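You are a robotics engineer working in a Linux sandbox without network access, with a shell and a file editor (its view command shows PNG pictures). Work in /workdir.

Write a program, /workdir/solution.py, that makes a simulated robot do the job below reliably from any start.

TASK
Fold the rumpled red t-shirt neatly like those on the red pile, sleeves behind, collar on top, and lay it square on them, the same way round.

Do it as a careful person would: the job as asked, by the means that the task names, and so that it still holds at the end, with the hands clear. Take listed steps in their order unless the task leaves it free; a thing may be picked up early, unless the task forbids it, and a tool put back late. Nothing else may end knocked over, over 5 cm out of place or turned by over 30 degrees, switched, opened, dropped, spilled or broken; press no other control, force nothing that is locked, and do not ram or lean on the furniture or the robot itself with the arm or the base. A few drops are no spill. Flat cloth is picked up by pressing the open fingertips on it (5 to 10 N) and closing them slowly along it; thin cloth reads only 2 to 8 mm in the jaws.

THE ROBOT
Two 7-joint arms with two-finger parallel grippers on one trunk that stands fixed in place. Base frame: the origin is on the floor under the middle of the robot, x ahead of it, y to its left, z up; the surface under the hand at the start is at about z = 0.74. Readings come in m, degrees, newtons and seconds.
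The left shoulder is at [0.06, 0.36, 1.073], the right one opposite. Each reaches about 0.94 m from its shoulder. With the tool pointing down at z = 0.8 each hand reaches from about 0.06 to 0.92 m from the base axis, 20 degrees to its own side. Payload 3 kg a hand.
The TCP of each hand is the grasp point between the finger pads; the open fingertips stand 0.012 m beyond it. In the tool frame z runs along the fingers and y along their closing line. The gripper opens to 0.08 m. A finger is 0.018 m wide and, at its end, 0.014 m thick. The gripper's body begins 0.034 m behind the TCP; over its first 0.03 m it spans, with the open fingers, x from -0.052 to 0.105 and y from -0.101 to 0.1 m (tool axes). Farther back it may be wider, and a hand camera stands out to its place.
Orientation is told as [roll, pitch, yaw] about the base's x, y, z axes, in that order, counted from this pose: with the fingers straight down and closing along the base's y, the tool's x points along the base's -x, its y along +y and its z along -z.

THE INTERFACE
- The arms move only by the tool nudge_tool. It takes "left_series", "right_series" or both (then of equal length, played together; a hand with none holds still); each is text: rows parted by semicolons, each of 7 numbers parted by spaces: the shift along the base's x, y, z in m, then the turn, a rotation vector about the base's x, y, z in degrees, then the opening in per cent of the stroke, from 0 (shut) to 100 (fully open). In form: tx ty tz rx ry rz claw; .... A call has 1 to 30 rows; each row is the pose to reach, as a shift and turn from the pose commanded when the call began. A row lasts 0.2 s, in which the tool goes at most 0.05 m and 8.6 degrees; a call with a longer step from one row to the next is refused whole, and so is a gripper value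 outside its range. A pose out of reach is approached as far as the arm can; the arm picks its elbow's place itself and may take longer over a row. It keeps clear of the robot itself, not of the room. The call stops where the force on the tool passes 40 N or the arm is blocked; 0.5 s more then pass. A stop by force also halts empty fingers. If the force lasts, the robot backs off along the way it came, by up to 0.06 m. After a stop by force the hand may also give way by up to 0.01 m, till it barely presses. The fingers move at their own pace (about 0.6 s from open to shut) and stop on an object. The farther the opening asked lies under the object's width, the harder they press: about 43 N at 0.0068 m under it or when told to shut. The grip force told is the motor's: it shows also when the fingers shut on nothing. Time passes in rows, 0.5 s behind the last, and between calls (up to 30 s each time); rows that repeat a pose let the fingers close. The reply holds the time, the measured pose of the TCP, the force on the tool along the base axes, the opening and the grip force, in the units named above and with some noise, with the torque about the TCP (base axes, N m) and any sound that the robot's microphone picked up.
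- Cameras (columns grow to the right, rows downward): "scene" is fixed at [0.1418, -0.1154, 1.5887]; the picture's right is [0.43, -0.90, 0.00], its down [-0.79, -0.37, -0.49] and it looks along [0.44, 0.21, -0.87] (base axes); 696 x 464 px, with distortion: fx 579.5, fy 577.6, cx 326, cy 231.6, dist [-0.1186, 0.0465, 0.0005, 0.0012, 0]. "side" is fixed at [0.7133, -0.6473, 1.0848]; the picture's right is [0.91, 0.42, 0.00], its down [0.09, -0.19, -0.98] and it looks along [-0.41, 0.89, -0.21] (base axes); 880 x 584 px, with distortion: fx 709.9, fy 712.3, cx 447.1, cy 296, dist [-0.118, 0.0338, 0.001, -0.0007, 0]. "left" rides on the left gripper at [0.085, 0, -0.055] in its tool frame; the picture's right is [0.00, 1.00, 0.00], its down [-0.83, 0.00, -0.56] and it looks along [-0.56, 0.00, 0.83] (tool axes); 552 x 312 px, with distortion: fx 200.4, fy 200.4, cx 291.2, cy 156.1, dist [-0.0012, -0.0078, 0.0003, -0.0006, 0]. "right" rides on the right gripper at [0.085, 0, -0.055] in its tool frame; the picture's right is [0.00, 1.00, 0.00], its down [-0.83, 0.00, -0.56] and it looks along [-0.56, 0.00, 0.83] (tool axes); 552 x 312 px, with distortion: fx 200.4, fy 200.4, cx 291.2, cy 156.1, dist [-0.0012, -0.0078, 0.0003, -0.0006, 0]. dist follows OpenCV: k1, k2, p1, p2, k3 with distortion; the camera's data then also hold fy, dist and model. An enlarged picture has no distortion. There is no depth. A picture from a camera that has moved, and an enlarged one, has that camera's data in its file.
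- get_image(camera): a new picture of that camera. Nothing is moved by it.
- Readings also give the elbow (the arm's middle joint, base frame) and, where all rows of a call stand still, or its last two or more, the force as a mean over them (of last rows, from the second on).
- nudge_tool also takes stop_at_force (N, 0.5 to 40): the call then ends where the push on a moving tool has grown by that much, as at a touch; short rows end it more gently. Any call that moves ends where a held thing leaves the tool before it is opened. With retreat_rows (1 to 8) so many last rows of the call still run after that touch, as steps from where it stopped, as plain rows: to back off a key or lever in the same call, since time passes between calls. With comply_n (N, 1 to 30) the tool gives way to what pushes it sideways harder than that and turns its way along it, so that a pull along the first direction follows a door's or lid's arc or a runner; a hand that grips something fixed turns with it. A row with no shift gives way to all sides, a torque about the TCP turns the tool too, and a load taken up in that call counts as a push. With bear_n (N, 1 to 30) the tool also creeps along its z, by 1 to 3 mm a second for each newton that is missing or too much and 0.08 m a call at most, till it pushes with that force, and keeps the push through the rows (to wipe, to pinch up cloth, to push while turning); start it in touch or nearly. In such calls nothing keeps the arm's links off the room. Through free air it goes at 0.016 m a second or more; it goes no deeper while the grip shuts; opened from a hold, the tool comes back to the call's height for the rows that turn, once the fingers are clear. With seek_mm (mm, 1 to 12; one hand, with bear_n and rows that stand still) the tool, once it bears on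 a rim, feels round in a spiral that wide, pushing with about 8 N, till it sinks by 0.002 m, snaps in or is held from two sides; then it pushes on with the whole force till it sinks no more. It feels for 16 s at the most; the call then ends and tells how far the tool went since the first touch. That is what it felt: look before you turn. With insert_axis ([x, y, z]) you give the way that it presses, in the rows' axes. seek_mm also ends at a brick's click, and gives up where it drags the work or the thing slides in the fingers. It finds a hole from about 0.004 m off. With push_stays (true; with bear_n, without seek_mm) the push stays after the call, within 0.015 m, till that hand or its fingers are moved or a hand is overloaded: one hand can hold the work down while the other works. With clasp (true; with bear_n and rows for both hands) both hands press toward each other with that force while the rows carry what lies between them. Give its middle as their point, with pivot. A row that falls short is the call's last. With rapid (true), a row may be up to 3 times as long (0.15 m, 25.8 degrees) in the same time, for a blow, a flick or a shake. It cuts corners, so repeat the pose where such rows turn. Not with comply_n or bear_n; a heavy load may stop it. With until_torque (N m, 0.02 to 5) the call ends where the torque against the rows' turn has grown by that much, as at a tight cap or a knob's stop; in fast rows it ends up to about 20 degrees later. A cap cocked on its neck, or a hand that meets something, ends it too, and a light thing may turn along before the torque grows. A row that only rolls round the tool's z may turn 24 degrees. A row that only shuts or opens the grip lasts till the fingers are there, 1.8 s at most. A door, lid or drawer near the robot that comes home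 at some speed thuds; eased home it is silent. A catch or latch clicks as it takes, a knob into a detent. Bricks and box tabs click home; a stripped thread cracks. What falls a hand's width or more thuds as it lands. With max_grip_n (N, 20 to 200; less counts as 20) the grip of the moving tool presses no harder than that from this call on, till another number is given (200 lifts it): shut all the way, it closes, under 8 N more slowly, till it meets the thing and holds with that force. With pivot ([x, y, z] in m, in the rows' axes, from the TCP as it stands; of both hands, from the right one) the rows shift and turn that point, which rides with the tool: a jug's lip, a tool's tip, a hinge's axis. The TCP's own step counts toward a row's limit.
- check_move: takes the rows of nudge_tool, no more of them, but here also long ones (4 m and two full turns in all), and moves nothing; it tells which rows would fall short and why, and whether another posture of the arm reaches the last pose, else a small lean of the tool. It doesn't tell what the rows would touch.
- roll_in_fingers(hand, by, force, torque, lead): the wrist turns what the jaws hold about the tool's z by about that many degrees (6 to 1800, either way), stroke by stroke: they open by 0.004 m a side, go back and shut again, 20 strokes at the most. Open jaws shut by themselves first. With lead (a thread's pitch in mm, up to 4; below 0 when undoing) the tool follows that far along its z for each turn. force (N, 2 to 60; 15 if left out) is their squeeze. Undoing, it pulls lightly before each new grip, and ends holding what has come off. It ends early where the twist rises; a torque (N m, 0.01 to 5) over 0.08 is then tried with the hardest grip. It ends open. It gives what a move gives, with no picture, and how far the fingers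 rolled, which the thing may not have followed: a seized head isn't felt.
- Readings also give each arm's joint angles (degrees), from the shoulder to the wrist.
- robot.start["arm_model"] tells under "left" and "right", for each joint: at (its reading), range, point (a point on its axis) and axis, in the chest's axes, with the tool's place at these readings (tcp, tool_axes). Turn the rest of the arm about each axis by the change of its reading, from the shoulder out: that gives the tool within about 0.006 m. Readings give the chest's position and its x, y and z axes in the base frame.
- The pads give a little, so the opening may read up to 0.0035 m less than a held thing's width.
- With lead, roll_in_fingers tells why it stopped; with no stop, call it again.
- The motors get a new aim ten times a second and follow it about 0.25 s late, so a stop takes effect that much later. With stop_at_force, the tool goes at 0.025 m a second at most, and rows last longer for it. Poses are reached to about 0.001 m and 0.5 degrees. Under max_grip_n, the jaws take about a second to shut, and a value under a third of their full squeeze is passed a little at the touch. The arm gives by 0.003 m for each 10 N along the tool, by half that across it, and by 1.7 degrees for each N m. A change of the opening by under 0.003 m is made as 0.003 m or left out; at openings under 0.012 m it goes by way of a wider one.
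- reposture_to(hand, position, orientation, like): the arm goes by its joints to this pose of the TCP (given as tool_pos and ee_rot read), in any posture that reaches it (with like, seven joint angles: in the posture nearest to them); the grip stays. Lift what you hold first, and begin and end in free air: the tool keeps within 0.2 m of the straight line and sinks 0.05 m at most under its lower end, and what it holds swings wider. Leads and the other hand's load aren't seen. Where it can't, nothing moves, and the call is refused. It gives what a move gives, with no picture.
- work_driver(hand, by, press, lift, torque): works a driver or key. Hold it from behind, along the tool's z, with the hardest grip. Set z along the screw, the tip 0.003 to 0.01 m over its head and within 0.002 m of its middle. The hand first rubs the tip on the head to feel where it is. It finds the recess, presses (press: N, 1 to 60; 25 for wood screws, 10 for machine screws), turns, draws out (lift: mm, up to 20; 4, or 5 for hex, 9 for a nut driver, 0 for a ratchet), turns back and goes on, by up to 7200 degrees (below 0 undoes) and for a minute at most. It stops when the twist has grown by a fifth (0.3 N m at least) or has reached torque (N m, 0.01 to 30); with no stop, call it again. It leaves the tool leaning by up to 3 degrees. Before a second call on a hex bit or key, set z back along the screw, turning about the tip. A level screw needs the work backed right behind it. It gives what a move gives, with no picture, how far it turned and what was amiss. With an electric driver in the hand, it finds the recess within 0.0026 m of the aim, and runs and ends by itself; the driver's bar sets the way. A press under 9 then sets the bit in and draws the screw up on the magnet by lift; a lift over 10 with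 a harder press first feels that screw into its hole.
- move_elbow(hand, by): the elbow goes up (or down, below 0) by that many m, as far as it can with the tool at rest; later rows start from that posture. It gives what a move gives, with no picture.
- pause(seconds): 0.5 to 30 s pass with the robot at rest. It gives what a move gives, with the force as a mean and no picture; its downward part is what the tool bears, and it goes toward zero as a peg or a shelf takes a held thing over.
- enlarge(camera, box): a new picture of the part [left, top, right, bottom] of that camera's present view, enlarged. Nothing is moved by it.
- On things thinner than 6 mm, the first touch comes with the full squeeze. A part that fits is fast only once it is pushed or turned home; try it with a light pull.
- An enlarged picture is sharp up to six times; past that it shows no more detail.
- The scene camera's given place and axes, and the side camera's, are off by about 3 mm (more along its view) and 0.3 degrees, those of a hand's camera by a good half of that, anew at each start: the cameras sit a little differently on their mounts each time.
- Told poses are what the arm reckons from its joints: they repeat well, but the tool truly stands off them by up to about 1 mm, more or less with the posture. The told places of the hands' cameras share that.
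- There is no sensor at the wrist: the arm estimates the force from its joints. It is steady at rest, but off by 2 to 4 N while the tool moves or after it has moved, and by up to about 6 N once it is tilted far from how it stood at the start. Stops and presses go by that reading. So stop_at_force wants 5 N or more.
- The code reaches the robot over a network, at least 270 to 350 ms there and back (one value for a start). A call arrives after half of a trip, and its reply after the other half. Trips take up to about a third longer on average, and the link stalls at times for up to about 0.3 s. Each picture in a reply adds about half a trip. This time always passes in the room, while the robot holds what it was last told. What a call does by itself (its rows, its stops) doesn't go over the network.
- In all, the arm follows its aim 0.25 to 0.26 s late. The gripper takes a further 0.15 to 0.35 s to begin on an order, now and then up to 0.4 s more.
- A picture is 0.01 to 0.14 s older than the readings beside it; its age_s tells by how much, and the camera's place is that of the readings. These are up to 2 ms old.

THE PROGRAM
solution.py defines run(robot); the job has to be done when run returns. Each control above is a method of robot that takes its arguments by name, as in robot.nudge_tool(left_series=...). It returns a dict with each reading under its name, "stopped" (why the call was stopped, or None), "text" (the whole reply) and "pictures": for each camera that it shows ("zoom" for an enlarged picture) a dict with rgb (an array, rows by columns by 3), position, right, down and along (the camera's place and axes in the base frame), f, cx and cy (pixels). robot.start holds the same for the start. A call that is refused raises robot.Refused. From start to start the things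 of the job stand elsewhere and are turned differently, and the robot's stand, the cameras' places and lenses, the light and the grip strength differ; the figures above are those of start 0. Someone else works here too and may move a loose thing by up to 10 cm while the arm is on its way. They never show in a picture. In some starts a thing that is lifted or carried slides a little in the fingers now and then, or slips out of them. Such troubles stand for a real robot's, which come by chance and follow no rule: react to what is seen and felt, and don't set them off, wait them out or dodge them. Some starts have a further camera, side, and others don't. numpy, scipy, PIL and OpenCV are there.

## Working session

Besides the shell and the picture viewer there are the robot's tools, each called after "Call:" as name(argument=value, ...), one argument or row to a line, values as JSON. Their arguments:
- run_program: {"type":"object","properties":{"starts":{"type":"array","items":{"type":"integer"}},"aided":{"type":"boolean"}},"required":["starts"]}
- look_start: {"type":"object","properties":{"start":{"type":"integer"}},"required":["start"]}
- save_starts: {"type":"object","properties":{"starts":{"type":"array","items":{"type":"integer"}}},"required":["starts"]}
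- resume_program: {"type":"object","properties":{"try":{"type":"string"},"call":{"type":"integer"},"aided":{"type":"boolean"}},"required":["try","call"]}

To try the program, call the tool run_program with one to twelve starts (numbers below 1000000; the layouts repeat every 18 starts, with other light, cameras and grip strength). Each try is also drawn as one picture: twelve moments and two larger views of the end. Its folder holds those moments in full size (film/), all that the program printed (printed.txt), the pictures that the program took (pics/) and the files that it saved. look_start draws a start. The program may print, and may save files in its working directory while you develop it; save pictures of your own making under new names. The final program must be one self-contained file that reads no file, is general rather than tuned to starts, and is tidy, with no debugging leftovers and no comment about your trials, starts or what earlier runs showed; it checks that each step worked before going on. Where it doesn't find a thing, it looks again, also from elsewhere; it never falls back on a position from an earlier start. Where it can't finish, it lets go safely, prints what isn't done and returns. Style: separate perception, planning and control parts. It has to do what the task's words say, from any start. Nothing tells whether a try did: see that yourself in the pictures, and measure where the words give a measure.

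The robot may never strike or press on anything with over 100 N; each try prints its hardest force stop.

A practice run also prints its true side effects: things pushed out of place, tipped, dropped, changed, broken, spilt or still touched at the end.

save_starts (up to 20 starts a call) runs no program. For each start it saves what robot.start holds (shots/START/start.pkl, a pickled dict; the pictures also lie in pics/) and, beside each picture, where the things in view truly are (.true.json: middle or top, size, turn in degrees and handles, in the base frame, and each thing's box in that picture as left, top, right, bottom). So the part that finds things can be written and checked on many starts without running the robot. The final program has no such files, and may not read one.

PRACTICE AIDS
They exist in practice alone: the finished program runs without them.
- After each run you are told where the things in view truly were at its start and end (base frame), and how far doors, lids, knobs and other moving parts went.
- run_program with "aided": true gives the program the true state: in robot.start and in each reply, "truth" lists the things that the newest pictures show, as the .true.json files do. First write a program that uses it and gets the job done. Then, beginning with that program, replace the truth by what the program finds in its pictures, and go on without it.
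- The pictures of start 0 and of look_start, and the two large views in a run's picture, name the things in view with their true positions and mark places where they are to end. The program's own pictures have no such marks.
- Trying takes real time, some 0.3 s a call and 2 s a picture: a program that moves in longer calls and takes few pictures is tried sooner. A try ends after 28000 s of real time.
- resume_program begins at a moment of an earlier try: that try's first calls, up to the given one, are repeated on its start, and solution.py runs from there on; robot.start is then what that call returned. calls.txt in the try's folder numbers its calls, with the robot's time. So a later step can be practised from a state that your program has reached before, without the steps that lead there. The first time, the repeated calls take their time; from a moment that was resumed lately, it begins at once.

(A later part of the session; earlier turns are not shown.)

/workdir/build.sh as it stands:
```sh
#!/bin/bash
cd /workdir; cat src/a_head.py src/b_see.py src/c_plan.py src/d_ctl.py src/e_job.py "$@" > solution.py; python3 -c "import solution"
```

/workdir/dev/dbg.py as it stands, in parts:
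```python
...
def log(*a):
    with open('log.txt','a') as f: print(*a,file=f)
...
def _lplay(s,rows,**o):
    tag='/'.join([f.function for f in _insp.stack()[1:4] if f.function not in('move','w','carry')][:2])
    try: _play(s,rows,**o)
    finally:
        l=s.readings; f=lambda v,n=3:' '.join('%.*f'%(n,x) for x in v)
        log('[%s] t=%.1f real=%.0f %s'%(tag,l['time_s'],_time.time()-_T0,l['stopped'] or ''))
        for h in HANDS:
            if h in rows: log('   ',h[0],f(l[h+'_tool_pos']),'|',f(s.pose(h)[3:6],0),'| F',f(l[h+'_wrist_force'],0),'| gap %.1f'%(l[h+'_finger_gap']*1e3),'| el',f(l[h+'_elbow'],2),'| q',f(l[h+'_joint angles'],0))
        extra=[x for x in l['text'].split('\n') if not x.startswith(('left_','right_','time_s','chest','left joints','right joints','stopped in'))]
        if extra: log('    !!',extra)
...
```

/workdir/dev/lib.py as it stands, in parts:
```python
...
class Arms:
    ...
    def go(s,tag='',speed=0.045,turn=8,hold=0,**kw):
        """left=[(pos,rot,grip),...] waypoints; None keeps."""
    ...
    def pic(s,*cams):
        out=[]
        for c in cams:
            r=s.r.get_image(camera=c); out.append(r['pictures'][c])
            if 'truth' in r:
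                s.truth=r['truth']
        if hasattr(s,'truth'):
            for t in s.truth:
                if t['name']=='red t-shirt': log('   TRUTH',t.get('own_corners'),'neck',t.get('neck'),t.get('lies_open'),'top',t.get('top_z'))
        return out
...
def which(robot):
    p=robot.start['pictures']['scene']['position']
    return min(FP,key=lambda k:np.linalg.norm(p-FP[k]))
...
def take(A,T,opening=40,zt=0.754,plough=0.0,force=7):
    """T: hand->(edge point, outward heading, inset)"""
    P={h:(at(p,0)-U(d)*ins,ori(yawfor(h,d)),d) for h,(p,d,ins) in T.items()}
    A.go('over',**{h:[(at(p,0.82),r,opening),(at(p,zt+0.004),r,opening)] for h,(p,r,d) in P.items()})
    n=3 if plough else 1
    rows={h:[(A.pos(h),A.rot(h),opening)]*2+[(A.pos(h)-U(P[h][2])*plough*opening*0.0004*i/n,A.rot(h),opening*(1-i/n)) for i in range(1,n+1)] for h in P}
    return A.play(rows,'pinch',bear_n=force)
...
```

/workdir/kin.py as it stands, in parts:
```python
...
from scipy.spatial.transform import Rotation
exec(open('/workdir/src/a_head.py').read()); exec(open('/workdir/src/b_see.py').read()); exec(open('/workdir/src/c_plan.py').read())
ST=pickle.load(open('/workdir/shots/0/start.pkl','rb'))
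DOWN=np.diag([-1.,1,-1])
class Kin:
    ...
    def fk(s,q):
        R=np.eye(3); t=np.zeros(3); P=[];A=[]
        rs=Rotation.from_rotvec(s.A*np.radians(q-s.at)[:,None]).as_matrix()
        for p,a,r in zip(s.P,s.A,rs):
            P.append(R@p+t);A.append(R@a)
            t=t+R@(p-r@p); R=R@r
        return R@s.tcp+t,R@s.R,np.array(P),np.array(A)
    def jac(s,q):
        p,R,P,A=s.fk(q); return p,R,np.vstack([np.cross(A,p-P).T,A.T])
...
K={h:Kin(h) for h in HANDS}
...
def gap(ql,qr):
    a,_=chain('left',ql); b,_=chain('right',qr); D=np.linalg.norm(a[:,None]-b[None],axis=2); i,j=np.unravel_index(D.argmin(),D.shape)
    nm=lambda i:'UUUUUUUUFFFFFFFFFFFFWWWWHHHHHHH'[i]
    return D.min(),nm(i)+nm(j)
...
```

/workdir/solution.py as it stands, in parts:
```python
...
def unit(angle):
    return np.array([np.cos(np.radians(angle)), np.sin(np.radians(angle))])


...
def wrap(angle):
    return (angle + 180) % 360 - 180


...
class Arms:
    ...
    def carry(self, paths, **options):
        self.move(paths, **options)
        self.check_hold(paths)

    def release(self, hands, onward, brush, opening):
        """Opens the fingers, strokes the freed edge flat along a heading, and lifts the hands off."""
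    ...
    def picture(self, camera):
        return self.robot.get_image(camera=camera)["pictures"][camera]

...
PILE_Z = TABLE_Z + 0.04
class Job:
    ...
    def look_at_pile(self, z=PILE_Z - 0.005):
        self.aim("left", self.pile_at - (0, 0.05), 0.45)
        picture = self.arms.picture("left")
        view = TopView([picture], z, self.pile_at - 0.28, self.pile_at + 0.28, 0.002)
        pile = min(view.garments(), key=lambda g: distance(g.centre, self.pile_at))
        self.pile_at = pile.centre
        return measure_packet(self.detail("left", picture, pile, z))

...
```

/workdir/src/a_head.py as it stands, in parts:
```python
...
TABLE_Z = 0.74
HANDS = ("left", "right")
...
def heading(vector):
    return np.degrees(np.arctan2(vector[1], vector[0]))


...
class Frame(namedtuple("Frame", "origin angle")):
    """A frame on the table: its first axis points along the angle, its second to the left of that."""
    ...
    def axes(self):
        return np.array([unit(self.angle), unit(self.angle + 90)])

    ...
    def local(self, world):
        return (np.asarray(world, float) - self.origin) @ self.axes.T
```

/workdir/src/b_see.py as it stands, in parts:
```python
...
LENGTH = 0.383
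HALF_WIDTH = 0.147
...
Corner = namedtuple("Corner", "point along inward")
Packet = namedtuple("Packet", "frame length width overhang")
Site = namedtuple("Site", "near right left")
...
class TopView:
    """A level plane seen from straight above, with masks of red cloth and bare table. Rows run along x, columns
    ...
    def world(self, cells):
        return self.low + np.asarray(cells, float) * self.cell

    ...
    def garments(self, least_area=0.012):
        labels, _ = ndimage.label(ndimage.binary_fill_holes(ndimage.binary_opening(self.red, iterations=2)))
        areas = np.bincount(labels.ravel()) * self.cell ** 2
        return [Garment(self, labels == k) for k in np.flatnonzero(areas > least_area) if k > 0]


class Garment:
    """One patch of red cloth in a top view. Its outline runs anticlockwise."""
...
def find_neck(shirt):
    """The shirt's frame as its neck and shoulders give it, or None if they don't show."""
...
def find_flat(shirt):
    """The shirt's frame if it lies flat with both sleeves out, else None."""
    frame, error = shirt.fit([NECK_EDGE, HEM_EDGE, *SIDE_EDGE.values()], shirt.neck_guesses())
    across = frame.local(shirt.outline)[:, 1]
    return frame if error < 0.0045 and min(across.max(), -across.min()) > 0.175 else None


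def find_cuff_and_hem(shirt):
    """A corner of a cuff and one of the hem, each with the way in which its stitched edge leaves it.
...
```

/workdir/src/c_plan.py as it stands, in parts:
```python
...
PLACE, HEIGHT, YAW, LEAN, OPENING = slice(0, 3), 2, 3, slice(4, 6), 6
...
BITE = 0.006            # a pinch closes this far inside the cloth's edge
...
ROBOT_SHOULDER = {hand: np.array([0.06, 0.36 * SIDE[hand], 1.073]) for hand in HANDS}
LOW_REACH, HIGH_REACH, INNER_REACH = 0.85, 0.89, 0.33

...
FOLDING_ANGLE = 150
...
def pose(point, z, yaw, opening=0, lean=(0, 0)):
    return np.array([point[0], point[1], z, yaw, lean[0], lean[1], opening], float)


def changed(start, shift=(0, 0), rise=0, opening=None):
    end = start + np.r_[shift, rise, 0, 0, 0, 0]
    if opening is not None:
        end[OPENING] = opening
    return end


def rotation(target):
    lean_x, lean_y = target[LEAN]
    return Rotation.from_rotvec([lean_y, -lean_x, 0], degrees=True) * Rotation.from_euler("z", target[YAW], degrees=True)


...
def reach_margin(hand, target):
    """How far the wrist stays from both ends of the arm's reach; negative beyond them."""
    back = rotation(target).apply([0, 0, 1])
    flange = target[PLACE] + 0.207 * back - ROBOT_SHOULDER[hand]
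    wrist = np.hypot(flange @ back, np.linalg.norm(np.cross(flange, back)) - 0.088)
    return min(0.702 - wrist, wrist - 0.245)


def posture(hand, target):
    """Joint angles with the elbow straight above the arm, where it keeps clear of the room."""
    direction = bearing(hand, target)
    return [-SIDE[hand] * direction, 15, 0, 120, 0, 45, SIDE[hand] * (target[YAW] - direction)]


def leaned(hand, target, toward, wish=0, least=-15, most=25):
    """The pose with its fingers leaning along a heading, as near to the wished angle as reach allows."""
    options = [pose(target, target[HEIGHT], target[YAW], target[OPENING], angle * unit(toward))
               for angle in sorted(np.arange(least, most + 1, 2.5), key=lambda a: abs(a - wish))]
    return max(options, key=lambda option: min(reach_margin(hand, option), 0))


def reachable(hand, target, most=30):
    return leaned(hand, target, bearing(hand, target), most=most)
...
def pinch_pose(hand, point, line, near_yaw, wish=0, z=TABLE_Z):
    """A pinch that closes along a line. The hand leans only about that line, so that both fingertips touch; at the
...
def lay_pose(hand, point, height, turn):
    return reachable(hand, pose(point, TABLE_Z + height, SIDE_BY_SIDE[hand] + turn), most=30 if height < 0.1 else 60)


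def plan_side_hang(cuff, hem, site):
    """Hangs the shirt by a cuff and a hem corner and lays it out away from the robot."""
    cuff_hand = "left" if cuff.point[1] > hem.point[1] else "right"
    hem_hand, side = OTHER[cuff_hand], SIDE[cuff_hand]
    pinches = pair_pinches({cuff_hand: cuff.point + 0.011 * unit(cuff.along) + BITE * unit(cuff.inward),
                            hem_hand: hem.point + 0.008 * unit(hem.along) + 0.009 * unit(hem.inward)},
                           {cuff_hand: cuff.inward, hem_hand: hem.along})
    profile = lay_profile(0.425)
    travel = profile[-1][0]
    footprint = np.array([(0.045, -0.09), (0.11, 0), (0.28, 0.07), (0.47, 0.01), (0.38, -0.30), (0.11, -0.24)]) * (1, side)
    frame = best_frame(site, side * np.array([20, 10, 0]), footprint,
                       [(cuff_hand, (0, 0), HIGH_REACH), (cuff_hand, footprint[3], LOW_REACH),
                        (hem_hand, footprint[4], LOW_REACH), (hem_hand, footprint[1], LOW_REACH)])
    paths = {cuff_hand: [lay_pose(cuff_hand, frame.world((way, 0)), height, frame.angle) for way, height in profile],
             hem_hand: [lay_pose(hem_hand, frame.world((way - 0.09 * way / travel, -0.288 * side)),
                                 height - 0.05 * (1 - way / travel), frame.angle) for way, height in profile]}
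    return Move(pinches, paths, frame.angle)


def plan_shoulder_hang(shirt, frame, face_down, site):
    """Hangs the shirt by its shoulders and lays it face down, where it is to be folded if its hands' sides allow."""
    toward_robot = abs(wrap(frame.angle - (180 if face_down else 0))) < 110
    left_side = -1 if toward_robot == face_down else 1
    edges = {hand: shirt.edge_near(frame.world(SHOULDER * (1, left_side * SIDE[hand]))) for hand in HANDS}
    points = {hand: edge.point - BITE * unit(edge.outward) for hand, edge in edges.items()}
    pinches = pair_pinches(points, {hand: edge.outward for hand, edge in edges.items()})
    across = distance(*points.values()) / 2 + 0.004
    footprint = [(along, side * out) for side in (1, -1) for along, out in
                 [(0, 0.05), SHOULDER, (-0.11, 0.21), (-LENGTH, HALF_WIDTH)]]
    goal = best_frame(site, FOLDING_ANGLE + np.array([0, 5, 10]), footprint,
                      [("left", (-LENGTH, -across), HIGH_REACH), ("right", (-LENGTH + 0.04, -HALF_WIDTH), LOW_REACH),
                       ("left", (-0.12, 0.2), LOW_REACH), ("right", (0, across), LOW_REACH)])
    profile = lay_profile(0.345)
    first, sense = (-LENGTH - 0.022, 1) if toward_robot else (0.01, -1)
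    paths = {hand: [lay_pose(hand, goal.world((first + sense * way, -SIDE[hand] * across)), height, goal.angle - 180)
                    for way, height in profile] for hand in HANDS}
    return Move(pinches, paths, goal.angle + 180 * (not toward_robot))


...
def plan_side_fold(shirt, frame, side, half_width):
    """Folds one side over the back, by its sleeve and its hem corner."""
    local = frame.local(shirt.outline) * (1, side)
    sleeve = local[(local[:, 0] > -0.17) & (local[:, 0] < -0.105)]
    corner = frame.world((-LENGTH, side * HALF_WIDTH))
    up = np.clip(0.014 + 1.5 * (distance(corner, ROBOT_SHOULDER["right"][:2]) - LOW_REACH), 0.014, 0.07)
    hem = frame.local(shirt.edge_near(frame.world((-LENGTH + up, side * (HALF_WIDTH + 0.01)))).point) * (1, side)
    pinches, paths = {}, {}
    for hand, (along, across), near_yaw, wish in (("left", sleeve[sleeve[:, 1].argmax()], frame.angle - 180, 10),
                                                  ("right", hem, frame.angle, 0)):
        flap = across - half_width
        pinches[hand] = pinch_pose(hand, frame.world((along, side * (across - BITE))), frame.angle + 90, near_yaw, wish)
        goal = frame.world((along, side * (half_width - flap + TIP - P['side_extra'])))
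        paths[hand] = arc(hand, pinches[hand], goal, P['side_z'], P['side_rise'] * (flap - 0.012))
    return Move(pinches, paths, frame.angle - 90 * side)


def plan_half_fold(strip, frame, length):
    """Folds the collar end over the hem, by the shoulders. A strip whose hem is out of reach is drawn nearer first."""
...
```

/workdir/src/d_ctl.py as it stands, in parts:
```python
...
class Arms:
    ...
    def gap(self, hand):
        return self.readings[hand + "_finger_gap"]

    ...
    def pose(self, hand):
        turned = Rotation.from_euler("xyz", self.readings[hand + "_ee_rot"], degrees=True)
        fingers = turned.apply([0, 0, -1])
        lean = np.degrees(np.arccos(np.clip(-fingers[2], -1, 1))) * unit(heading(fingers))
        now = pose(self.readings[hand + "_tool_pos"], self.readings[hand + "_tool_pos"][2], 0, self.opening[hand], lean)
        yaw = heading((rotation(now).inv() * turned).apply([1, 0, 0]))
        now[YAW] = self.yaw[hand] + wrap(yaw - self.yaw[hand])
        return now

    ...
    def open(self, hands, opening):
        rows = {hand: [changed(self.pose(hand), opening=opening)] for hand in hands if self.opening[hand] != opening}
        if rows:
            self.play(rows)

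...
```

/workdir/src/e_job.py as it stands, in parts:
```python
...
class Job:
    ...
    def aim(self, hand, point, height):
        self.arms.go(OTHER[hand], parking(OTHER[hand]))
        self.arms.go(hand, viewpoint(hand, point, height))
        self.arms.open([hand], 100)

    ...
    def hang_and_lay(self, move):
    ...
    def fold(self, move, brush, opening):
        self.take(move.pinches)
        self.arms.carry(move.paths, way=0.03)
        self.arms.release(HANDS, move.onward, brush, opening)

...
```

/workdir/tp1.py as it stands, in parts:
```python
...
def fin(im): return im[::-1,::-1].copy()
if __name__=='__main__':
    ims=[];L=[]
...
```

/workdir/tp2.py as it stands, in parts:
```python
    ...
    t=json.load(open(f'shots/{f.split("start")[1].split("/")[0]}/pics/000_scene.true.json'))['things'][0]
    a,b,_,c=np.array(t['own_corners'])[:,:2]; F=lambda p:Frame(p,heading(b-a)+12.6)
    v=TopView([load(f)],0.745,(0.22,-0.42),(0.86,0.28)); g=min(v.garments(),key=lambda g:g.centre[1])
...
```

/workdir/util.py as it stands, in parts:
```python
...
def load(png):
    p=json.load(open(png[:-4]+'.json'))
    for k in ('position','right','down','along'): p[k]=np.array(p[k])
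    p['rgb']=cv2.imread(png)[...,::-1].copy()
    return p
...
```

```bash
cd /workdir && cat > fake.py <<'E'
import sys,json,glob,inspect,importlib
exec(open('/workdir/kin.py').read())
for f in ('d_ctl','e_job'): exec(open(f'/workdir/src/{f}.py').read())
class Fake:
    class Refused(Exception): pass
    def __init__(s,n):
        st=pickle.load(open(f'shots/{n}/start.pkl','rb')); s.q={h:np.array(st[h+'_joint angles'],float) for h in HANDS}; s.g={h:0.08 for h in HANDS}; s.start=s.read(); s.reset()
    def reset(s): s.gap=(9,'');s.ey=0;s.err=0;s.lim=(99,'');s.low=9;s.ty=0
    def read(s):
        r={'stopped':None,'text':'','time_s':0}
        for h in HANDS:
            p,R,P,_=K[h].fk(s.q[h]); r[h+'_tool_pos']=p; r[h+'_ee_rot']=Rotation.from_matrix(R@DOWN).as_euler('xyz',degrees=True); r[h+'_finger_gap']=s.g[h]; r[h+'_elbow']=P[3]; r[h+'_joint angles']=s.q[h]
        return r
    def note(s):
        s.gap=min(s.gap,gap(s.q['left'],s.q['right'])); p,R,P,_=K['left'].fk(s.q['left']); s.ey=max(s.ey,P[3][1])
        s.ty=max(s.ty,max((p+R@[x,y,-0.05])[1] for x in (-.052,.105) for y in (-.1,.1)))
        for h in HANDS:
            m=np.minimum(s.q[h]-K[h].rng[:,0],K[h].rng[:,1]-s.q[h]); s.lim=min(s.lim,(m.min(),h[0]+str(m.argmin()+1)))
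            p,R,_,_=K[h].fk(s.q[h]); s.low=min(s.low,min((p+R@[x,y,-0.034])[2] for x in (-.052,.105) for y in (-.1,.1))-TABLE_Z)
    def ik(s,h,q,p_t,R_t,like=None,n=3):
        for _ in range(n):
            p,R,J=K[h].jac(q); e=np.r_[p_t-p,Rotation.from_matrix(R_t@R.T).as_rotvec()]
            Ji=J.T@np.linalg.inv(J@J.T+3e-4*np.eye(6)); d=Ji@e
            if like is not None: d+=0.3*(np.eye(7)-np.linalg.pinv(J)@J)@np.radians(like-q)
            q=q+np.clip(np.degrees(d),-20,20)
        s.err=max(s.err,np.linalg.norm(K[h].fk(q)[0]-p_t)); return q
    def nudge_tool(s,left_series=None,right_series=None,**o):
        rows={h:np.array([[float(x) for x in r.split()] for r in t.split(';')]) for h,t in (('left',left_series),('right',right_series)) if t}
        base={h:K[h].fk(s.q[h])[:2] for h in rows}
        for h,r in rows.items():
            a=np.vstack([np.zeros(7),r]); assert len(r)<=30
            assert np.linalg.norm(np.diff(a[:,:3],axis=0),axis=1).max()<=0.05
            rr=Rotation.from_rotvec(a[:,3:6],degrees=True); assert np.degrees((rr[1:]*rr[:-1].inv()).magnitude()).max()<=8.6
        for k in range(len(next(iter(rows.values())))):
            for h,r in rows.items():
                s.q[h]=s.ik(h,s.q[h],base[h][0]+r[k,:3],Rotation.from_rotvec(r[k,3:6],degrees=True).as_matrix()@base[h][1]); s.g[h]=max(0.0025,r[k,6]*0.0008)
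            s.note()
        return s.read()
    def reposture_to(s,hand,position,orientation,like):
        q0=s.q[hand]; q1=s.ik(hand,np.array(like),np.array(position),Rotation.from_euler('xyz',orientation,degrees=True).as_matrix()@DOWN,np.array(like),30)
        for q in np.linspace(q0,q1,8): s.q[hand]=q; s.note()
        return s.read()
    def report(s,tag):
        flag=(s.gap[0]<0.185 and 'F' in s.gap[1]) or s.gap[0]<0.125 or s.ey>0.405 or s.err>0.003 or s.lim[0]<5 or s.low<0.012
        if flag or VERB: print('  %s%-7s gap %.3f %s ey %.2f ty %.2f err %.3f lim %.0f %s low %.3f'%('!' if flag else ' ',tag,*s.gap,s.ey,s.ty,s.err,*s.lim,s.low))
        s.reset()
def load_view(f):
    z=np.load(f); v=TopView.__new__(TopView); v.low=z['low']; v.cell=0.001; v.rgb=z['rgb'].astype(np.float32); v.red=z['red']; v.table=z['table']; return v
def garment(f): return max(load_view(f).garments(),key=lambda g:g.area)
def moved(g,a,b):
    import copy; g=copy.copy(g); g.outline=b.world(a.local(g.outline)); g.centre=b.world(a.local(g.centre)); g.normals=(g.normals@a.axes.T)@b.axes; g.tree=cKDTree(g.outline); return g
X0={**{k:0.255 for k in (3,4,6,8,11,12,15)},**{k:0.305 for k in (0,1,2,5,13,14,16)},**{k:0.355 for k in (9,10,17)},7:0.455}
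def layout(n):
    o={}
    for f in glob.glob(f'shots/{n}/pics/*.true.json'):
        for t in json.load(open(f))['things']:
            if not(t['name'].startswith('folded') and t['centre'][2]<0.76): o[t['name']]=t
    c=np.array(o['red t-shirt']['own_corners'])[:,:2]; t=o['folded red t-shirt']; pf=Frame(np.array(t['centre'][:2]),t['yaw']+90); pf=Frame(pf.world((-0.097,0)),pf.angle)
    pile=Packet(pf,0.192,0.172,0)
    return Frame(c[0],heading(c[1]-c[0])),pile,Site(X0[n]+0.007,max(-0.405,o['red clamp bar']['centre'][1]+0.03),pf.world([(0,-.085),(0.19,-.085)])[:,1].min())
def poly(F,pts):
    v=TopView.__new__(TopView); v.low=np.array([0.1,-0.6]); v.cell=0.001; m=np.zeros((1000,1200),np.uint8)
    cv2.fillPoly(m,[np.round((F.world(pts)-v.low)[:,::-1]*1000).astype(np.int32)],1); return Garment(v,m>0)
VERB='-v' in sys.argv
_bf=best_frame; LAST=[None]
def best_frame(*a): LAST[0]=_bf(*a); return LAST[0]
if __name__=='__main__':
    G1,G4,G5=[garment('runs/017_start3/v0%d.npz'%k) for k in (1,4,5)]; F3=layout(3)[0]; cuff,hem=find_cuff_and_hem(G1); N4=find_neck(G4); F5=find_flat(G5)
    for n in [int(a) for a in sys.argv[1:] if a.isdigit()] or range(18):
        F,pile,site=layout(n); r=Fake(n); job=Job(r); job.site=site; job.pile=pile
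        tr=lambda c:Corner(F.world(F3.local(c.point)),c.along+F.angle-F3.angle,c.inward+F.angle-F3.angle)
        job.aim('right',job.shirt_at,0.53); job.aim('left',pile.frame.world((0.1,0))-(0,0.05),0.45); job.aim('right',job.shirt_at,0.53)
        m=plan_side_hang(tr(cuff),tr(hem),site); A=LAST[0]; print(n,np.round(site,2),'lay1',A.origin.round(3),A.angle); r.report('look')
        job.hang_and_lay(m); r.report('pass1'); job.aim('right',job.shirt_at,0.53); r.report('look')
        old=Frame(np.array([0.32,0.08]),0); g=moved(G4,old,A); N=Frame(A.world(old.local(N4.origin)),N4.angle+A.angle)
        m=plan_shoulder_hang(g,N,True,site); B=LAST[0]; print('   lay2',B.origin.round(3),B.angle); job.hang_and_lay(m); r.report('pass2'); job.aim('right',job.shirt_at,0.53); r.report('look')
        g=moved(G5,F5,B)
        for side in (1,-1):
            job.fold(plan_side_fold(g,B,side,0.083),0.01,25); r.report('side%d'%side); job.aim('right',job.shirt_at,0.53); r.report('look')
        g=poly(B,[(-0.383,-0.085),(-0.022,-0.085),(0,-0.049),(-0.01,0),(0,0.049),(-0.022,0.085),(-0.383,0.085)])
        job.fold(plan_half_fold(g,B,0.19),0.01,15); r.report('half'); job.aim('right',job.shirt_at,0.53); r.report('look')
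E
time python3 fake.py
```

```text
0 [ 0.31 -0.4   0.18] lay1 [ 0.255 -0.06 ] 20
   lay2 [ 0.36  -0.015] 150
  !side1   gap 0.169 WF ey 0.38 ty 0.43 err 0.000 lim 34 l4 low 0.033
  !side-1  gap 0.178 WF ey 0.37 ty 0.43 err 0.000 lim 34 l4 low 0.033
  !look    gap 0.178 WF ey 0.38 ty 0.43 err 0.000 lim 34 l4 low 0.131
1 [ 0.31 -0.4   0.27] lay1 [ 0.255 -0.025] 20
   lay2 [0.36  0.075] 150
2 [ 0.31 -0.4   0.17] lay1 [ 0.255 -0.075] 20
   lay2 [ 0.36 -0.02] 150
  !side1   gap 0.168 WF ey 0.38 ty 0.43 err 0.000 lim 34 l4 low 0.033
  !side-1  gap 0.177 WF ey 0.37 ty 0.43 err 0.000 lim 34 l4 low 0.033
  !look    gap 0.177 WF ey 0.38 ty 0.43 err 0.000 lim 34 l4 low 0.131
3 [ 0.26 -0.4   0.3 ] lay1 [ 0.21  -0.025] 20
  !pass1   gap 0.211 HH ey 0.40 ty 0.43 err 0.000 lim 4 r1 low 0.024
   lay2 [0.31 0.1 ] 150
4 [ 0.26 -0.37  0.22] lay1 [ 0.21  -0.025] 20
  !pass1   gap 0.204 HH ey 0.38 ty 0.43 err 0.000 lim 2 r1 low 0.024
   lay2 [0.31 0.02] 150
  !side1   gap 0.172 WF ey 0.38 ty 0.43 err 0.000 lim 34 l4 low 0.033
5 [ 0.31 -0.4   0.24] lay1 [ 0.255 -0.025] 20
   lay2 [0.36 0.04] 150
  !side1   gap 0.180 WF ey 0.38 ty 0.43 err 0.000 lim 34 l4 low 0.033
6 [ 0.26 -0.4   0.23] lay1 [ 0.21  -0.025] 20
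   lay2 [0.31 0.03] 150
  !side1   gap 0.174 WF ey 0.38 ty 0.43 err 0.000 lim 33 l4 low 0.033
7 [ 0.46 -0.4   0.29] lay1 [ 0.405 -0.025] 20
   lay2 [ 0.455 -0.02 ] 160
  !side1   gap 0.124 WF ey 0.37 ty 0.43 err 0.000 lim 34 l4 low 0.033
  !side-1  gap 0.078 WF ey 0.37 ty 0.43 err 0.000 lim 25 r2 low 0.027
  !look    gap 0.078 WF ey 0.37 ty 0.43 err 0.000 lim 34 l4 low 0.125
8 [ 0.26 -0.4   0.18] lay1 [ 0.21 -0.06] 20
   lay2 [0.315 0.015] 150
  !side1   gap 0.171 WF ey 0.38 ty 0.43 err 0.000 lim 34 l4 low 0.033
9 [ 0.36 -0.32  0.31] lay1 [ 0.305 -0.025] 20
   lay2 [0.41 0.11] 150
  !side-1  gap 0.166 HF ey 0.37 ty 0.43 err 0.000 lim 25 r2 low 0.030
  !look    gap 0.166 HF ey 0.37 ty 0.43 err 0.000 lim 34 l4 low 0.128
10 [ 0.36 -0.4   0.3 ] lay1 [ 0.305 -0.025] 20
   lay2 [0.41 0.1 ] 150
  !side-1  gap 0.167 HF ey 0.37 ty 0.43 err 0.000 lim 26 r2 low 0.030
  !look    gap 0.167 HF ey 0.37 ty 0.43 err 0.000 lim 34 l4 low 0.128
11 [ 0.26 -0.4   0.26] lay1 [ 0.21  -0.025] 20
   lay2 [0.31 0.06] 150
  !side1   gap 0.180 WF ey 0.38 ty 0.43 err 0.000 lim 29 l4 low 0.033
12 [ 0.26 -0.37  0.33] lay1 [ 0.21  -0.025] 20
  !pass1   gap 0.211 HH ey 0.39 ty 0.43 err 0.001 lim 2 r1 low 0.024
   lay2 [0.31  0.115] 150
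13 [ 0.31 -0.4   0.27] lay1 [ 0.255 -0.025] 20
   lay2 [0.36  0.065] 150
  !side1   gap 0.184 WF ey 0.38 ty 0.43 err 0.000 lim 34 l4 low 0.033
14 [ 0.31 -0.4   0.24] lay1 [ 0.255 -0.025] 20
   lay2 [0.36  0.045] 150
  !side1   gap 0.181 WF ey 0.38 ty 0.43 err 0.000 lim 34 l4 low 0.033
15 [ 0.26 -0.4   0.21] lay1 [ 0.21  -0.035] 20
   lay2 [0.315 0.015] 150
  !side1   gap 0.171 WF ey 0.38 ty 0.43 err 0.000 lim 34 l4 low 0.033
16 [ 0.31 -0.4   0.11] lay1 [ 0.255 -0.13 ] 20
   lay2 [ 0.38  -0.045] 150
  !pass2   gap 0.222 HH ey 0.37 ty 0.43 err 0.009 lim 7 r6 low 0.024
  !side1   gap 0.163 WF ey 0.38 ty 0.43 err 0.000 lim 34 l4 low 0.033
  !side-1  gap 0.168 WF ey 0.37 ty 0.43 err 0.000 lim 34 l4 low 0.033
  !look    gap 0.168 WF ey 0.38 ty 0.43 err 0.000 lim 34 l4 low 0.131
17 [ 0.36 -0.4   0.19] lay1 [ 0.305 -0.05 ] 20
   lay2 [ 0.41  -0.005] 150
  !side1   gap 0.166 WF ey 0.38 ty 0.43 err 0.000 lim 34 l4 low 0.033
  !side-1  gap 0.161 WF ey 0.37 ty 0.43 err 0.000 lim 29 r2 low 0.033
  !look    gap 0.161 WF ey 0.37 ty 0.43 err 0.000 lim 34 l4 low 0.131
real	1m2.880s
user	1m2.398s
sys	0m0.315s
```

```bash
cd /workdir && python3 - <<'E'
p='src/c_plan.py'; s=open(p).read()
s=s.replace("0.85, 0.89, 0.33","0.85, 0.915, 0.36")
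s=s.replace("np.array([(0.045, -0.09), (0.11, 0),","np.array([(-0.035, 0), (0.11, 0),")
s=s.replace("best_frame(site, FOLDING_ANGLE + np.array([0, 5, 10]), footprint","best_frame(site, [FOLDING_ANGLE], footprint").replace("(-LENGTH + 0.04, -HALF_WIDTH)","(-LENGTH + 0.05, -HALF_WIDTH)")
s=s.replace("frame.angle - 180, 10),","frame.angle - 360, 25),")
s=s.replace("most=30 if height < 0.1 else 60","most=30 if height < 0.1 else 65")
open(p,'w').write(s)
E
time python3 fake.py -v 7; python3 fake.py 0 3 4 9 12 16 17
```

```text
7 [ 0.46 -0.4   0.29] lay1 [ 0.435 -0.05 ] 20
   look    gap 0.318 WW ey 0.37 ty 0.46 err 0.000 lim 34 l4 low 0.288
  !pass1   gap 0.215 HH ey 0.37 ty 0.43 err 0.000 lim 24 l2 low -0.008
   look    gap 0.311 HH ey 0.37 ty 0.43 err 0.000 lim 34 l2 low 0.095
   lay2 [0.475 0.02 ] 150
   pass2   gap 0.218 HH ey 0.37 ty 0.43 err 0.000 lim 28 r4 low 0.024
   look    gap 0.243 WW ey 0.38 ty 0.43 err 0.000 lim 28 r4 low 0.146
   side1   gap 0.205 WF ey 0.38 ty 0.43 err 0.000 lim 28 l6 low 0.027
   look    gap 0.282 HF ey 0.37 ty 0.43 err 0.000 lim 34 l4 low 0.125
  !side-1  gap 0.143 HF ey 0.37 ty 0.43 err 0.000 lim 15 l7 low 0.027
  !look    gap 0.144 HF ey 0.38 ty 0.43 err 0.000 lim 34 l4 low 0.125
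   half    gap 0.139 HH ey 0.37 ty 0.43 err 0.000 lim 31 l2 low 0.051
   look    gap 0.139 HH ey 0.37 ty 0.43 err 0.000 lim 34 l4 low 0.145
0 [ 0.31 -0.4   0.18] lay1 [ 0.36 -0.06] 20
   lay2 [0.36 0.02] 150
3 [ 0.26 -0.4   0.3 ] lay1 [ 0.315 -0.025] 20
   lay2 [0.31 0.1 ] 150
4 [ 0.26 -0.37  0.22] lay1 [ 0.315 -0.025] 20
   lay2 [0.31  0.055] 150
9 [ 0.36 -0.32  0.31] lay1 [ 0.41 -0.03] 20
   lay2 [0.41 0.11] 150
12 [ 0.26 -0.37  0.33] lay1 [ 0.315 -0.025] 20
   lay2 [0.31  0.115] 150
  !side1   gap 0.223 HF ey 0.39 ty 0.43 err 0.000 lim 4 l6 low 0.027
16 [ 0.31 -0.4   0.11] lay1 [ 0.36 -0.13] 20
   lay2 [ 0.42 -0.05] 150
17 [ 0.36 -0.4   0.19] lay1 [ 0.41 -0.05] 20
   lay2 [ 0.41  -0.005] 150
real	0m5.373s
user	0m5.170s
sys	0m0.230s
```

```bash
cd /workdir && python3 - <<'E'
p='src/c_plan.py'; s=open(p).read()
s=s.replace('''def posture(hand''','''def clears_table(target):
    """Whether the gripper's body and camera stay above the table."""
    body = rotation(target).apply([(x, y, 0.034) for x in (-0.105, 0.052) for y in (-0.1, 0.1)])
    return target[HEIGHT] + body[:, 2].min() > TABLE_Z + 0.01


def posture(hand''')
s=s.replace('''    return max(options, key=lambda option: min(reach_margin(hand, option), 0))


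def reachable''','''    return max(options, key=lambda option: (clears_table(option), min(reach_margin(hand, option), 0)))


def reachable''')
s=s.replace("(cuff_hand, footprint[3], LOW_REACH),","(cuff_hand, footprint[3], LOW_REACH - 0.02),").replace("(hem_hand, footprint[4], LOW_REACH),","(hem_hand, footprint[4], LOW_REACH - 0.02),")
open(p,'w').write(s)
E
grep -n "^FP" dev/lib.py | cut -c1-100; (grep "^FP" dev/lib.py; sed -n 84,86p dev/lib.py) > dev/which.py
cat > dev/x18.py <<'E'

def tr_drag(job,packet,pile,kind,hi=0.075):
    arms=job.arms
    loc={'corner':(0.014,packet.width/2-0.014),'side':(packet.length*0.45,packet.width/2-0.008)}[kind]; lead={'corner':138,'side':90}[kind]
    p0=packet.frame.world(loc); p1=pile.frame.world(loc); turn=wrap(pile.frame.angle-packet.frame.angle)
    pin=pinch_pose('left',p0,packet.frame.angle+lead,-turn/2,z=TABLE_Z+0.006)
    job.take({'left':pin})
    d=unit(pile.frame.angle+lead); via=p1-0.29*d
    P_=lambda p,z,f:reachable('left',pose(p,TABLE_Z+z,pin[YAW]+turn*f))
    arms.carry({'left':[P_(p0,0.03,0),P_(via,0.04,1),P_(p1-(0.24 if kind=='corner' else 0.19)*d,hi,1),P_(p1-0.13*d,hi,1)]},way=0.02); arms.picture('right')
    arms.carry({'left':[P_(p1-0.03*d,hi,1),P_(p1,0.066,1)]},way=0.015); arms.picture('right')
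    arms.release(['left'],pile.frame.angle+lead,0.008,25)
def tr_hang(job,packet,pile,kind):
    global PINCH_OPENING
    arms=job.arms; turn=wrap(pile.frame.angle-packet.frame.angle)
    PINCH_OPENING={'across':42,'along':70,'deep':80}[kind]
    p0=packet.frame.world(({'across':BITE,'along':0.012,'deep':0.02}[kind],0))
    pin=pinch_pose('left',p0,packet.frame.angle+(90 if kind=='along' else 0),-80-turn/2,z=TABLE_Z+0.006)
    job.take({'left':pin})
    drop=packet.length-0.02
    prof=[(0,drop+0.04),(0,drop+0.005),(0.03,drop-0.04),(drop-0.05,0.06),(drop+0.005,0.03)]
    path=[reachable('left',pose(pile.frame.world((0.02+prof[-1][0]-w,0)),PILE_Z+h,pin[YAW]+turn),50) for w,h in prof]
    up=changed(arms.pose('left'),0.08*unit(packet.frame.angle)); up[HEIGHT]=path[0][HEIGHT]
    arms.carry({'left':[up,path[0]]},way=0.025,settle=4); arms.picture('right')
    arms.carry({'left':path[1:]},way=0.02); arms.picture('right')
    arms.release(['left'],pile.frame.angle+180,0.008,70 if kind=='along' else 40)
VAR={6:({},tr_drag,'corner'),0:(dict(side_z=0.022),tr_drag,'side'),4:(dict(side_brush=0,side_open=45),tr_drag,'corner'),3:(dict(side_rise=1.0),tr_hang,'across'),
     7:({},tr_drag,'side'),9:(dict(side_extra=0.006),tr_hang,'along'),16:(dict(side_brush=0.02,side_open=15,side_z=0.03),tr_hang,'deep'),5:(dict(side_rise=0.5),tr_drag,'corner'),
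     11:(dict(side_brush=0,side_open=15),tr_drag,'side'),14:(dict(side_z=0.032),tr_hang,'along')}
def run(robot):
    p,f,k=VAR[which(robot)]; P.update(p); job=Job(robot); job.packet=None; job.run()
    if job.packet:
        try:
            pile=job.look_at_pile(); job.arms.go('right',pose((0.52,-0.25),0.95,90,100,(0,25)))
            f(job,job.packet,pile,k); job.look_at_pile(PILE_Z+0.01)
        except Exception as e: log('EXC',_tb.format_exc()[-900:]); print('EXC',repr(e)[:150])
E
./build.sh dev/dbg.py dev/which.py dev/x18.py; python3 fake.py 7; grep -n "^FP" solution.py | cut -c1-80
```

```text
83:FP={0: (0.14, -0.12, 1.59), 1: (0.7, 0.04, 1.71), 2: (0.31, -0.19, 1.68), 3: (0.24, -0.18, 1.67),
7 [ 0.46 -0.4   0.29] lay1 [ 0.415 -0.05 ] 20
  !pass1   gap 0.215 HH ey 0.37 ty 0.43 err 0.000 lim 27 l2 low 0.011
   lay2 [0.475 0.02 ] 150
  !side-1  gap 0.143 HF ey 0.37 ty 0.43 err 0.000 lim 15 l7 low 0.027
  !look    gap 0.144 HF ey 0.38 ty 0.43 err 0.000 lim 34 l4 low 0.125
835:FP={0: (0.14, -0.12, 1.59), 1: (0.7, 0.04, 1.71), 2: (0.31, -0.19, 1.68), 3:
```

Call:
run_program(
  starts=[6,0,4,3,7,9,16,5,11,14],
)

```text
start 6: the program ran to its end; ended at 143 s after 63 calls; force stops 0; side effects: none; picture: runs/018_start6/film.png
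truly, at the start (base frame, m): red t-shirt middle [0.509, -0.001, 0.756], its own corners (two of the hem, then the upper outer ends) [[0.451, -0.068, 0.742], [0.639, -0.089, 0.752], [0.593, 0.006, 0.749], [0.503, 0.111, 0.741]], the middle of its top edge [0.602, -0.022, 0.747], 37% lying open; folded red t-shirt middle [0.554, 0.352, 0.77], turned -59.0 degrees; folded red t-shirt middle [0.554, 0.358, 0.75], turned -61.0 degrees; red clamp bar middle [0.472, -0.447, 0.758], turned 0.0 degrees; bar rest middle [0.472, -0.475, 0.746], turned -90.0 degrees; cork strip middle [0.472, -0.503, 0.755], turned 0.0 degrees
truly, at the end (base frame, m): red t-shirt middle [0.47, -0.031, 0.745], its own corners (two of the hem, then the upper outer ends) [[0.706, -0.016, 0.745], [0.571, -0.235, 0.742], [0.313, -0.153, 0.741], [0.502, 0.159, 0.741]], the middle of its top edge [0.316, 0.052, 0.742], 94% lying open; red clamp bar middle [0.472, -0.447, 0.758], turned 0.0 degrees; bar rest middle [0.472, -0.475, 0.746], turned -90.0 degrees; cork strip middle [0.472, -0.503, 0.755], turned 0.0 degrees; folded red t-shirt middle [0.554, 0.352, 0.77], turned -59.0 degrees; folded red t-shirt middle [0.554, 0.358, 0.75], turned -61.0 degrees
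EXC Trouble('the left arm finds no way: it found no way there; nothing moved')

start 0: the program ran to its end; ended at 163 s after 76 calls; force stops 0; side effects: dyed tee is still touched; picture: runs/018_start0/film.png
truly, at the start (base frame, m): red t-shirt middle [0.508, -0.002, 0.756], its own corners (two of the hem, then the upper outer ends) [[0.432, -0.047, 0.742], [0.603, -0.126, 0.752], [0.59, -0.022, 0.749], [0.538, 0.106, 0.741]], the middle of its top edge [0.59, -0.051, 0.747], 36% lying open; folded red t-shirt middle [0.606, 0.269, 0.77], turned -88.0 degrees; folded red t-shirt middle [0.612, 0.274, 0.75], turned -90.0 degrees; red clamp bar middle [0.522, -0.497, 0.758], turned 0.0 degrees; bar rest middle [0.522, -0.525, 0.746], turned -90.0 degrees
truly, at the end (base frame, m): red t-shirt middle [0.503, -0.07, 0.748], its own corners (two of the hem, then the upper outer ends) [[0.673, -0.156, 0.767], [0.656, -0.191, 0.75], [0.448, -0.028, 0.756], [0.431, 0.0, 0.757]], the middle of its top edge [0.359, 0.016, 0.747], 51% lying open; folded red t-shirt middle [0.606, 0.269, 0.77], turned -88.0 degrees; folded red t-shirt middle [0.612, 0.274, 0.75], turned -90.0 degrees
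EXC Trouble('a move was stopped: stopped in row 1 (left hand): the arm was blocked; the commanded pose is now the measured one')

start 4: the program ran to its end; ended at 174 s after 80 calls; force stops 0; side effects: dyed tee is still touched; picture: runs/018_start4/film.png
truly, at the start (base frame, m): red t-shirt middle [0.504, 0.09, 0.756], its own corners (two of the hem, then the upper outer ends) [[0.42, 0.062, 0.742], [0.571, -0.052, 0.752], [0.581, 0.053, 0.749], [0.556, 0.189, 0.741]], the middle of its top edge [0.574, 0.025, 0.747], 36% lying open; folded red t-shirt middle [0.507, 0.34, 0.77], turned -127.0 degrees; folded red t-shirt middle [0.507, 0.344, 0.75], turned -130.0 degrees; red clamp bar middle [0.472, -0.397, 0.758], turned 0.0 degrees; bar rest middle [0.472, -0.425, 0.746], turned -90.0 degrees; cork strip middle [0.472, -0.453, 0.755], turned 0.0 degrees
truly, at the end (base frame, m): red t-shirt middle [0.462, -0.034, 0.748], its own corners (two of the hem, then the upper outer ends) [[0.639, -0.115, 0.757], [0.61, -0.151, 0.749], [0.395, 0.02, 0.747], [0.415, 0.026, 0.751]], the middle of its top edge [0.315, 0.047, 0.745], 54% lying open; folded red t-shirt middle [0.506, 0.341, 0.77], turned -127.0 degrees; folded red t-shirt middle [0.507, 0.344, 0.75], turned -130.0 degrees; red clamp bar middle [0.472, -0.397, 0.758], turned 0.0 degrees; bar rest middle [0.472, -0.425, 0.746], turned -90.0 degrees
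EXC Trouble('the left hand holds no cloth')

start 3: the program ran to its end; ended at 140 s after 62 calls; force stops 0; side effects: dyed tee is still touched; picture: runs/018_start3/film.png
truly, at the start (base frame, m): red t-shirt middle [0.498, -0.024, 0.756], its own corners (two of the hem, then the upper outer ends) [[0.416, -0.06, 0.742], [0.577, -0.159, 0.752], [0.577, -0.053, 0.749], [0.54, 0.08, 0.741]], the middle of its top edge [0.573, -0.083, 0.747], 36% lying open; folded red t-shirt middle [0.416, 0.387, 0.77], turned -91.0 degrees; folded red t-shirt middle [0.422, 0.392, 0.75], turned -93.0 degrees; red clamp bar middle [0.472, -0.447, 0.758], turned 0.0 degrees; bar rest middle [0.472, -0.475, 0.746], turned -90.0 degrees; cork strip middle [0.472, -0.503, 0.755], turned 0.0 degrees
truly, at the end (base frame, m): red t-shirt middle [0.487, 0.027, 0.746], its own corners (two of the hem, then the upper outer ends) [[0.705, 0.02, 0.751], [0.632, -0.111, 0.756], [0.405, 0.07, 0.763], [0.504, 0.182, 0.742]], the middle of its top edge [0.318, 0.087, 0.742], 71% lying open; folded red t-shirt middle [0.416, 0.387, 0.77], turned -91.0 degrees; folded red t-shirt middle [0.422, 0.392, 0.75], turned -93.0 degrees
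EXC Trouble('the left hand holds no cloth')

start 7: the program ran to its end; ended at 150 s after 68 calls; force stops 0; side effects: dyed tee is still touched; picture: runs/018_start7/film.png
truly, at the start (base frame, m): red t-shirt middle [0.682, 0.0, 0.756], its own corners (two of the hem, then the upper outer ends) [[0.611, -0.052, 0.742], [0.79, -0.113, 0.752], [0.766, -0.01, 0.749], [0.7, 0.111, 0.741]], the middle of its top edge [0.769, -0.04, 0.747], 36% lying open; folded red t-shirt middle [0.777, 0.395, 0.77], turned -74.0 degrees; folded red t-shirt middle [0.781, 0.405, 0.75], turned -76.0 degrees; red clamp bar middle [0.672, -0.447, 0.758], turned 0.0 degrees; bar rest middle [0.672, -0.475, 0.746], turned -90.0 degrees; cork strip middle [0.672, -0.503, 0.755], turned 0.0 degrees
truly, at the end (base frame, m): red t-shirt middle [0.616, -0.008, 0.754], its own corners (two of the hem, then the upper outer ends) [[0.81, -0.04, 0.781], [0.754, -0.138, 0.759], [0.546, 0.001, 0.755], [0.595, 0.093, 0.799]], the middle of its top edge [0.46, 0.073, 0.742], 58% lying open; folded red t-shirt middle [0.777, 0.395, 0.77], turned -74.0 degrees; folded red t-shirt middle [0.781, 0.405, 0.75], turned -76.0 degrees; red clamp bar middle [0.672, -0.447, 0.758], turned 0.0 degrees
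EXC Trouble('a move fell short')

start 9: the program ran to its end; ended at 179 s after 81 calls; force stops 0; side effects: dyed tee is still touched; picture: runs/018_start9/film.png
truly, at the start (base frame, m): red t-shirt middle [0.552, 0.112, 0.756], its own corners (two of the hem, then the upper outer ends) [[0.492, 0.047, 0.742], [0.679, 0.021, 0.752], [0.637, 0.117, 0.749], [0.549, 0.224, 0.741]], the middle of its top edge [0.645, 0.089, 0.747], 36% lying open; folded red t-shirt middle [0.653, 0.43, 0.77], turned -60.0 degrees; folded red t-shirt middle [0.654, 0.437, 0.75], turned -63.0 degrees; red clamp bar middle [0.572, -0.347, 0.758], turned 0.0 degrees; bar rest middle [0.572, -0.375, 0.746], turned -90.0 degrees; cork strip middle [0.572, -0.403, 0.755], turned 0.0 degrees
truly, at the end (base frame, m): red t-shirt middle [0.576, 0.025, 0.753], its own corners (two of the hem, then the upper outer ends) [[0.761, -0.033, 0.783], [0.724, -0.096, 0.755], [0.529, 0.096, 0.748], [0.532, 0.097, 0.796]], the middle of its top edge [0.419, 0.107, 0.742], 53% lying open; red clamp bar middle [0.572, -0.347, 0.758], turned 0.0 degrees; folded red t-shirt middle [0.653, 0.43, 0.77], turned -60.0 degrees; folded red t-shirt middle [0.654, 0.437, 0.75], turned -63.0 degrees; bar rest middle [0.572, -0.375, 0.746], turned -90.0 degrees; cork strip middle [0.572, -0.403, 0.755], turned 0.0 degrees
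EXC Trouble('a move fell short')

start 16: the program ran to its end; ended at 106 s after 47 calls; force stops 0; side effects: none; picture: runs/018_start16/film.png
truly, at the start (base frame, m): red t-shirt middle [0.576, 0.01, 0.756], its own corners (two of the hem, then the upper outer ends) [[0.51, -0.049, 0.742], [0.693, -0.093, 0.752], [0.66, 0.007, 0.749], [0.584, 0.122, 0.741]], the middle of its top edge [0.666, -0.022, 0.747], 36% lying open; red clamp bar middle [0.522, -0.497, 0.758], turned 0.0 degrees; bar rest middle [0.522, -0.525, 0.746], turned -90.0 degrees; folded red t-shirt middle [0.462, 0.214, 0.77], turned -79.0 degrees; cork strip middle [0.522, -0.553, 0.755], turned 0.0 degrees; folded red t-shirt middle [0.466, 0.223, 0.75], turned -82.0 degrees
truly, at the end (base frame, m): red t-shirt middle [0.534, -0.028, 0.746], its own corners (two of the hem, then the upper outer ends) [[0.72, -0.063, 0.742], [0.547, -0.248, 0.746], [0.337, -0.112, 0.749], [0.584, 0.113, 0.741]], the middle of its top edge [0.417, 0.104, 0.742], 83% lying open; folded red t-shirt middle [0.453, 0.228, 0.77], turned -89.0 degrees; folded red t-shirt middle [0.463, 0.228, 0.75], turned -86.0 degrees
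EXC Trouble("the shirt isn't found")

start 5: the program ran to its end; ended at 158 s after 78 calls; force stops 0; side effects: dyed tee is still touched; picture: runs/018_start5/film.png
truly, at the start (base frame, m): red t-shirt middle [0.579, 0.05, 0.756], its own corners (two of the hem, then the upper outer ends) [[0.513, -0.01, 0.742], [0.697, -0.051, 0.752], [0.663, 0.048, 0.749], [0.585, 0.162, 0.741]], the middle of its top edge [0.669, 0.019, 0.747], 36% lying open; folded red t-shirt middle [0.489, 0.354, 0.77], turned -112.0 degrees; folded red t-shirt middle [0.492, 0.356, 0.75], turned -115.0 degrees; red clamp bar middle [0.522, -0.447, 0.758], turned 0.0 degrees; bar rest middle [0.522, -0.475, 0.746], turned -90.0 degrees; cork strip middle [0.522, -0.503, 0.755], turned 0.0 degrees
truly, at the end (base frame, m): red t-shirt middle [0.492, -0.006, 0.748], its own corners (two of the hem, then the upper outer ends) [[0.661, -0.096, 0.754], [0.642, -0.125, 0.758], [0.393, 0.004, 0.761], [0.44, 0.049, 0.761]], the middle of its top edge [0.348, 0.08, 0.744], 50% lying open; folded red t-shirt middle [0.489, 0.354, 0.77], turned -112.0 degrees; folded red t-shirt middle [0.492, 0.356, 0.75], turned -115.0 degrees
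EXC Trouble('the left hand holds no cloth')

start 11: the program ran to its end; ended at 208 s after 90 calls; force stops 0; side effects: dyed tee is still touched; picture: runs/018_start11/film.png
truly, at the start (base frame, m): red t-shirt middle [0.505, 0.039, 0.756], its own corners (two of the hem, then the upper outer ends) [[0.441, -0.023, 0.742], [0.626, -0.06, 0.752], [0.589, 0.039, 0.749], [0.508, 0.151, 0.741]], the middle of its top edge [0.596, 0.01, 0.747], 37% lying open; red clamp bar middle [0.472, -0.497, 0.758], turned 0.0 degrees; folded red t-shirt middle [0.489, 0.362, 0.77], turned -101.0 degrees; bar rest middle [0.472, -0.525, 0.746], turned -90.0 degrees; folded red t-shirt middle [0.493, 0.365, 0.75], turned -103.0 degrees; cork strip middle [0.472, -0.553, 0.755], turned 0.0 degrees
truly, at the end (base frame, m): red t-shirt middle [0.468, -0.019, 0.748], its own corners (two of the hem, then the upper outer ends) [[0.636, -0.101, 0.756], [0.618, -0.143, 0.758], [0.386, 0.005, 0.76], [0.412, 0.033, 0.758]], the middle of its top edge [0.319, 0.06, 0.746], 52% lying open; folded red t-shirt middle [0.489, 0.362, 0.77], turned -101.0 degrees; folded red t-shirt middle [0.493, 0.365, 0.75], turned -103.0 degrees
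EXC Trouble('the left hand holds no cloth')

start 14: the program ran to its end; ended at 168 s after 75 calls; force stops 0; side effects: dyed tee is still touched; picture: runs/018_start14/film.png
truly, at the start (base frame, m): red t-shirt middle [0.569, 0.0, 0.756], its own corners (two of the hem, then the upper outer ends) [[0.498, -0.053, 0.742], [0.678, -0.112, 0.752], [0.653, -0.01, 0.749], [0.586, 0.111, 0.741]], the middle of its top edge [0.656, -0.039, 0.747], 36% lying open; red clamp bar middle [0.522, -0.497, 0.758], turned 0.0 degrees; bar rest middle [0.522, -0.525, 0.746], turned -90.0 degrees; cork strip middle [0.522, -0.553, 0.755], turned 0.0 degrees; folded red t-shirt middle [0.458, 0.338, 0.77], turned -83.0 degrees; folded red t-shirt middle [0.463, 0.347, 0.75], turned -85.0 degrees
truly, at the end (base frame, m): red t-shirt middle [0.513, -0.003, 0.748], its own corners (two of the hem, then the upper outer ends) [[0.69, -0.072, 0.75], [0.667, -0.107, 0.749], [0.435, -0.003, 0.755], [0.465, 0.028, 0.765]], the middle of its top edge [0.361, 0.06, 0.743], 52% lying open; folded red t-shirt middle [0.458, 0.338, 0.77], turned -83.0 degrees; folded red t-shirt middle [0.463, 0.347, 0.75], turned -85.0 degrees
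EXC Trouble('the left hand holds no cloth')
```

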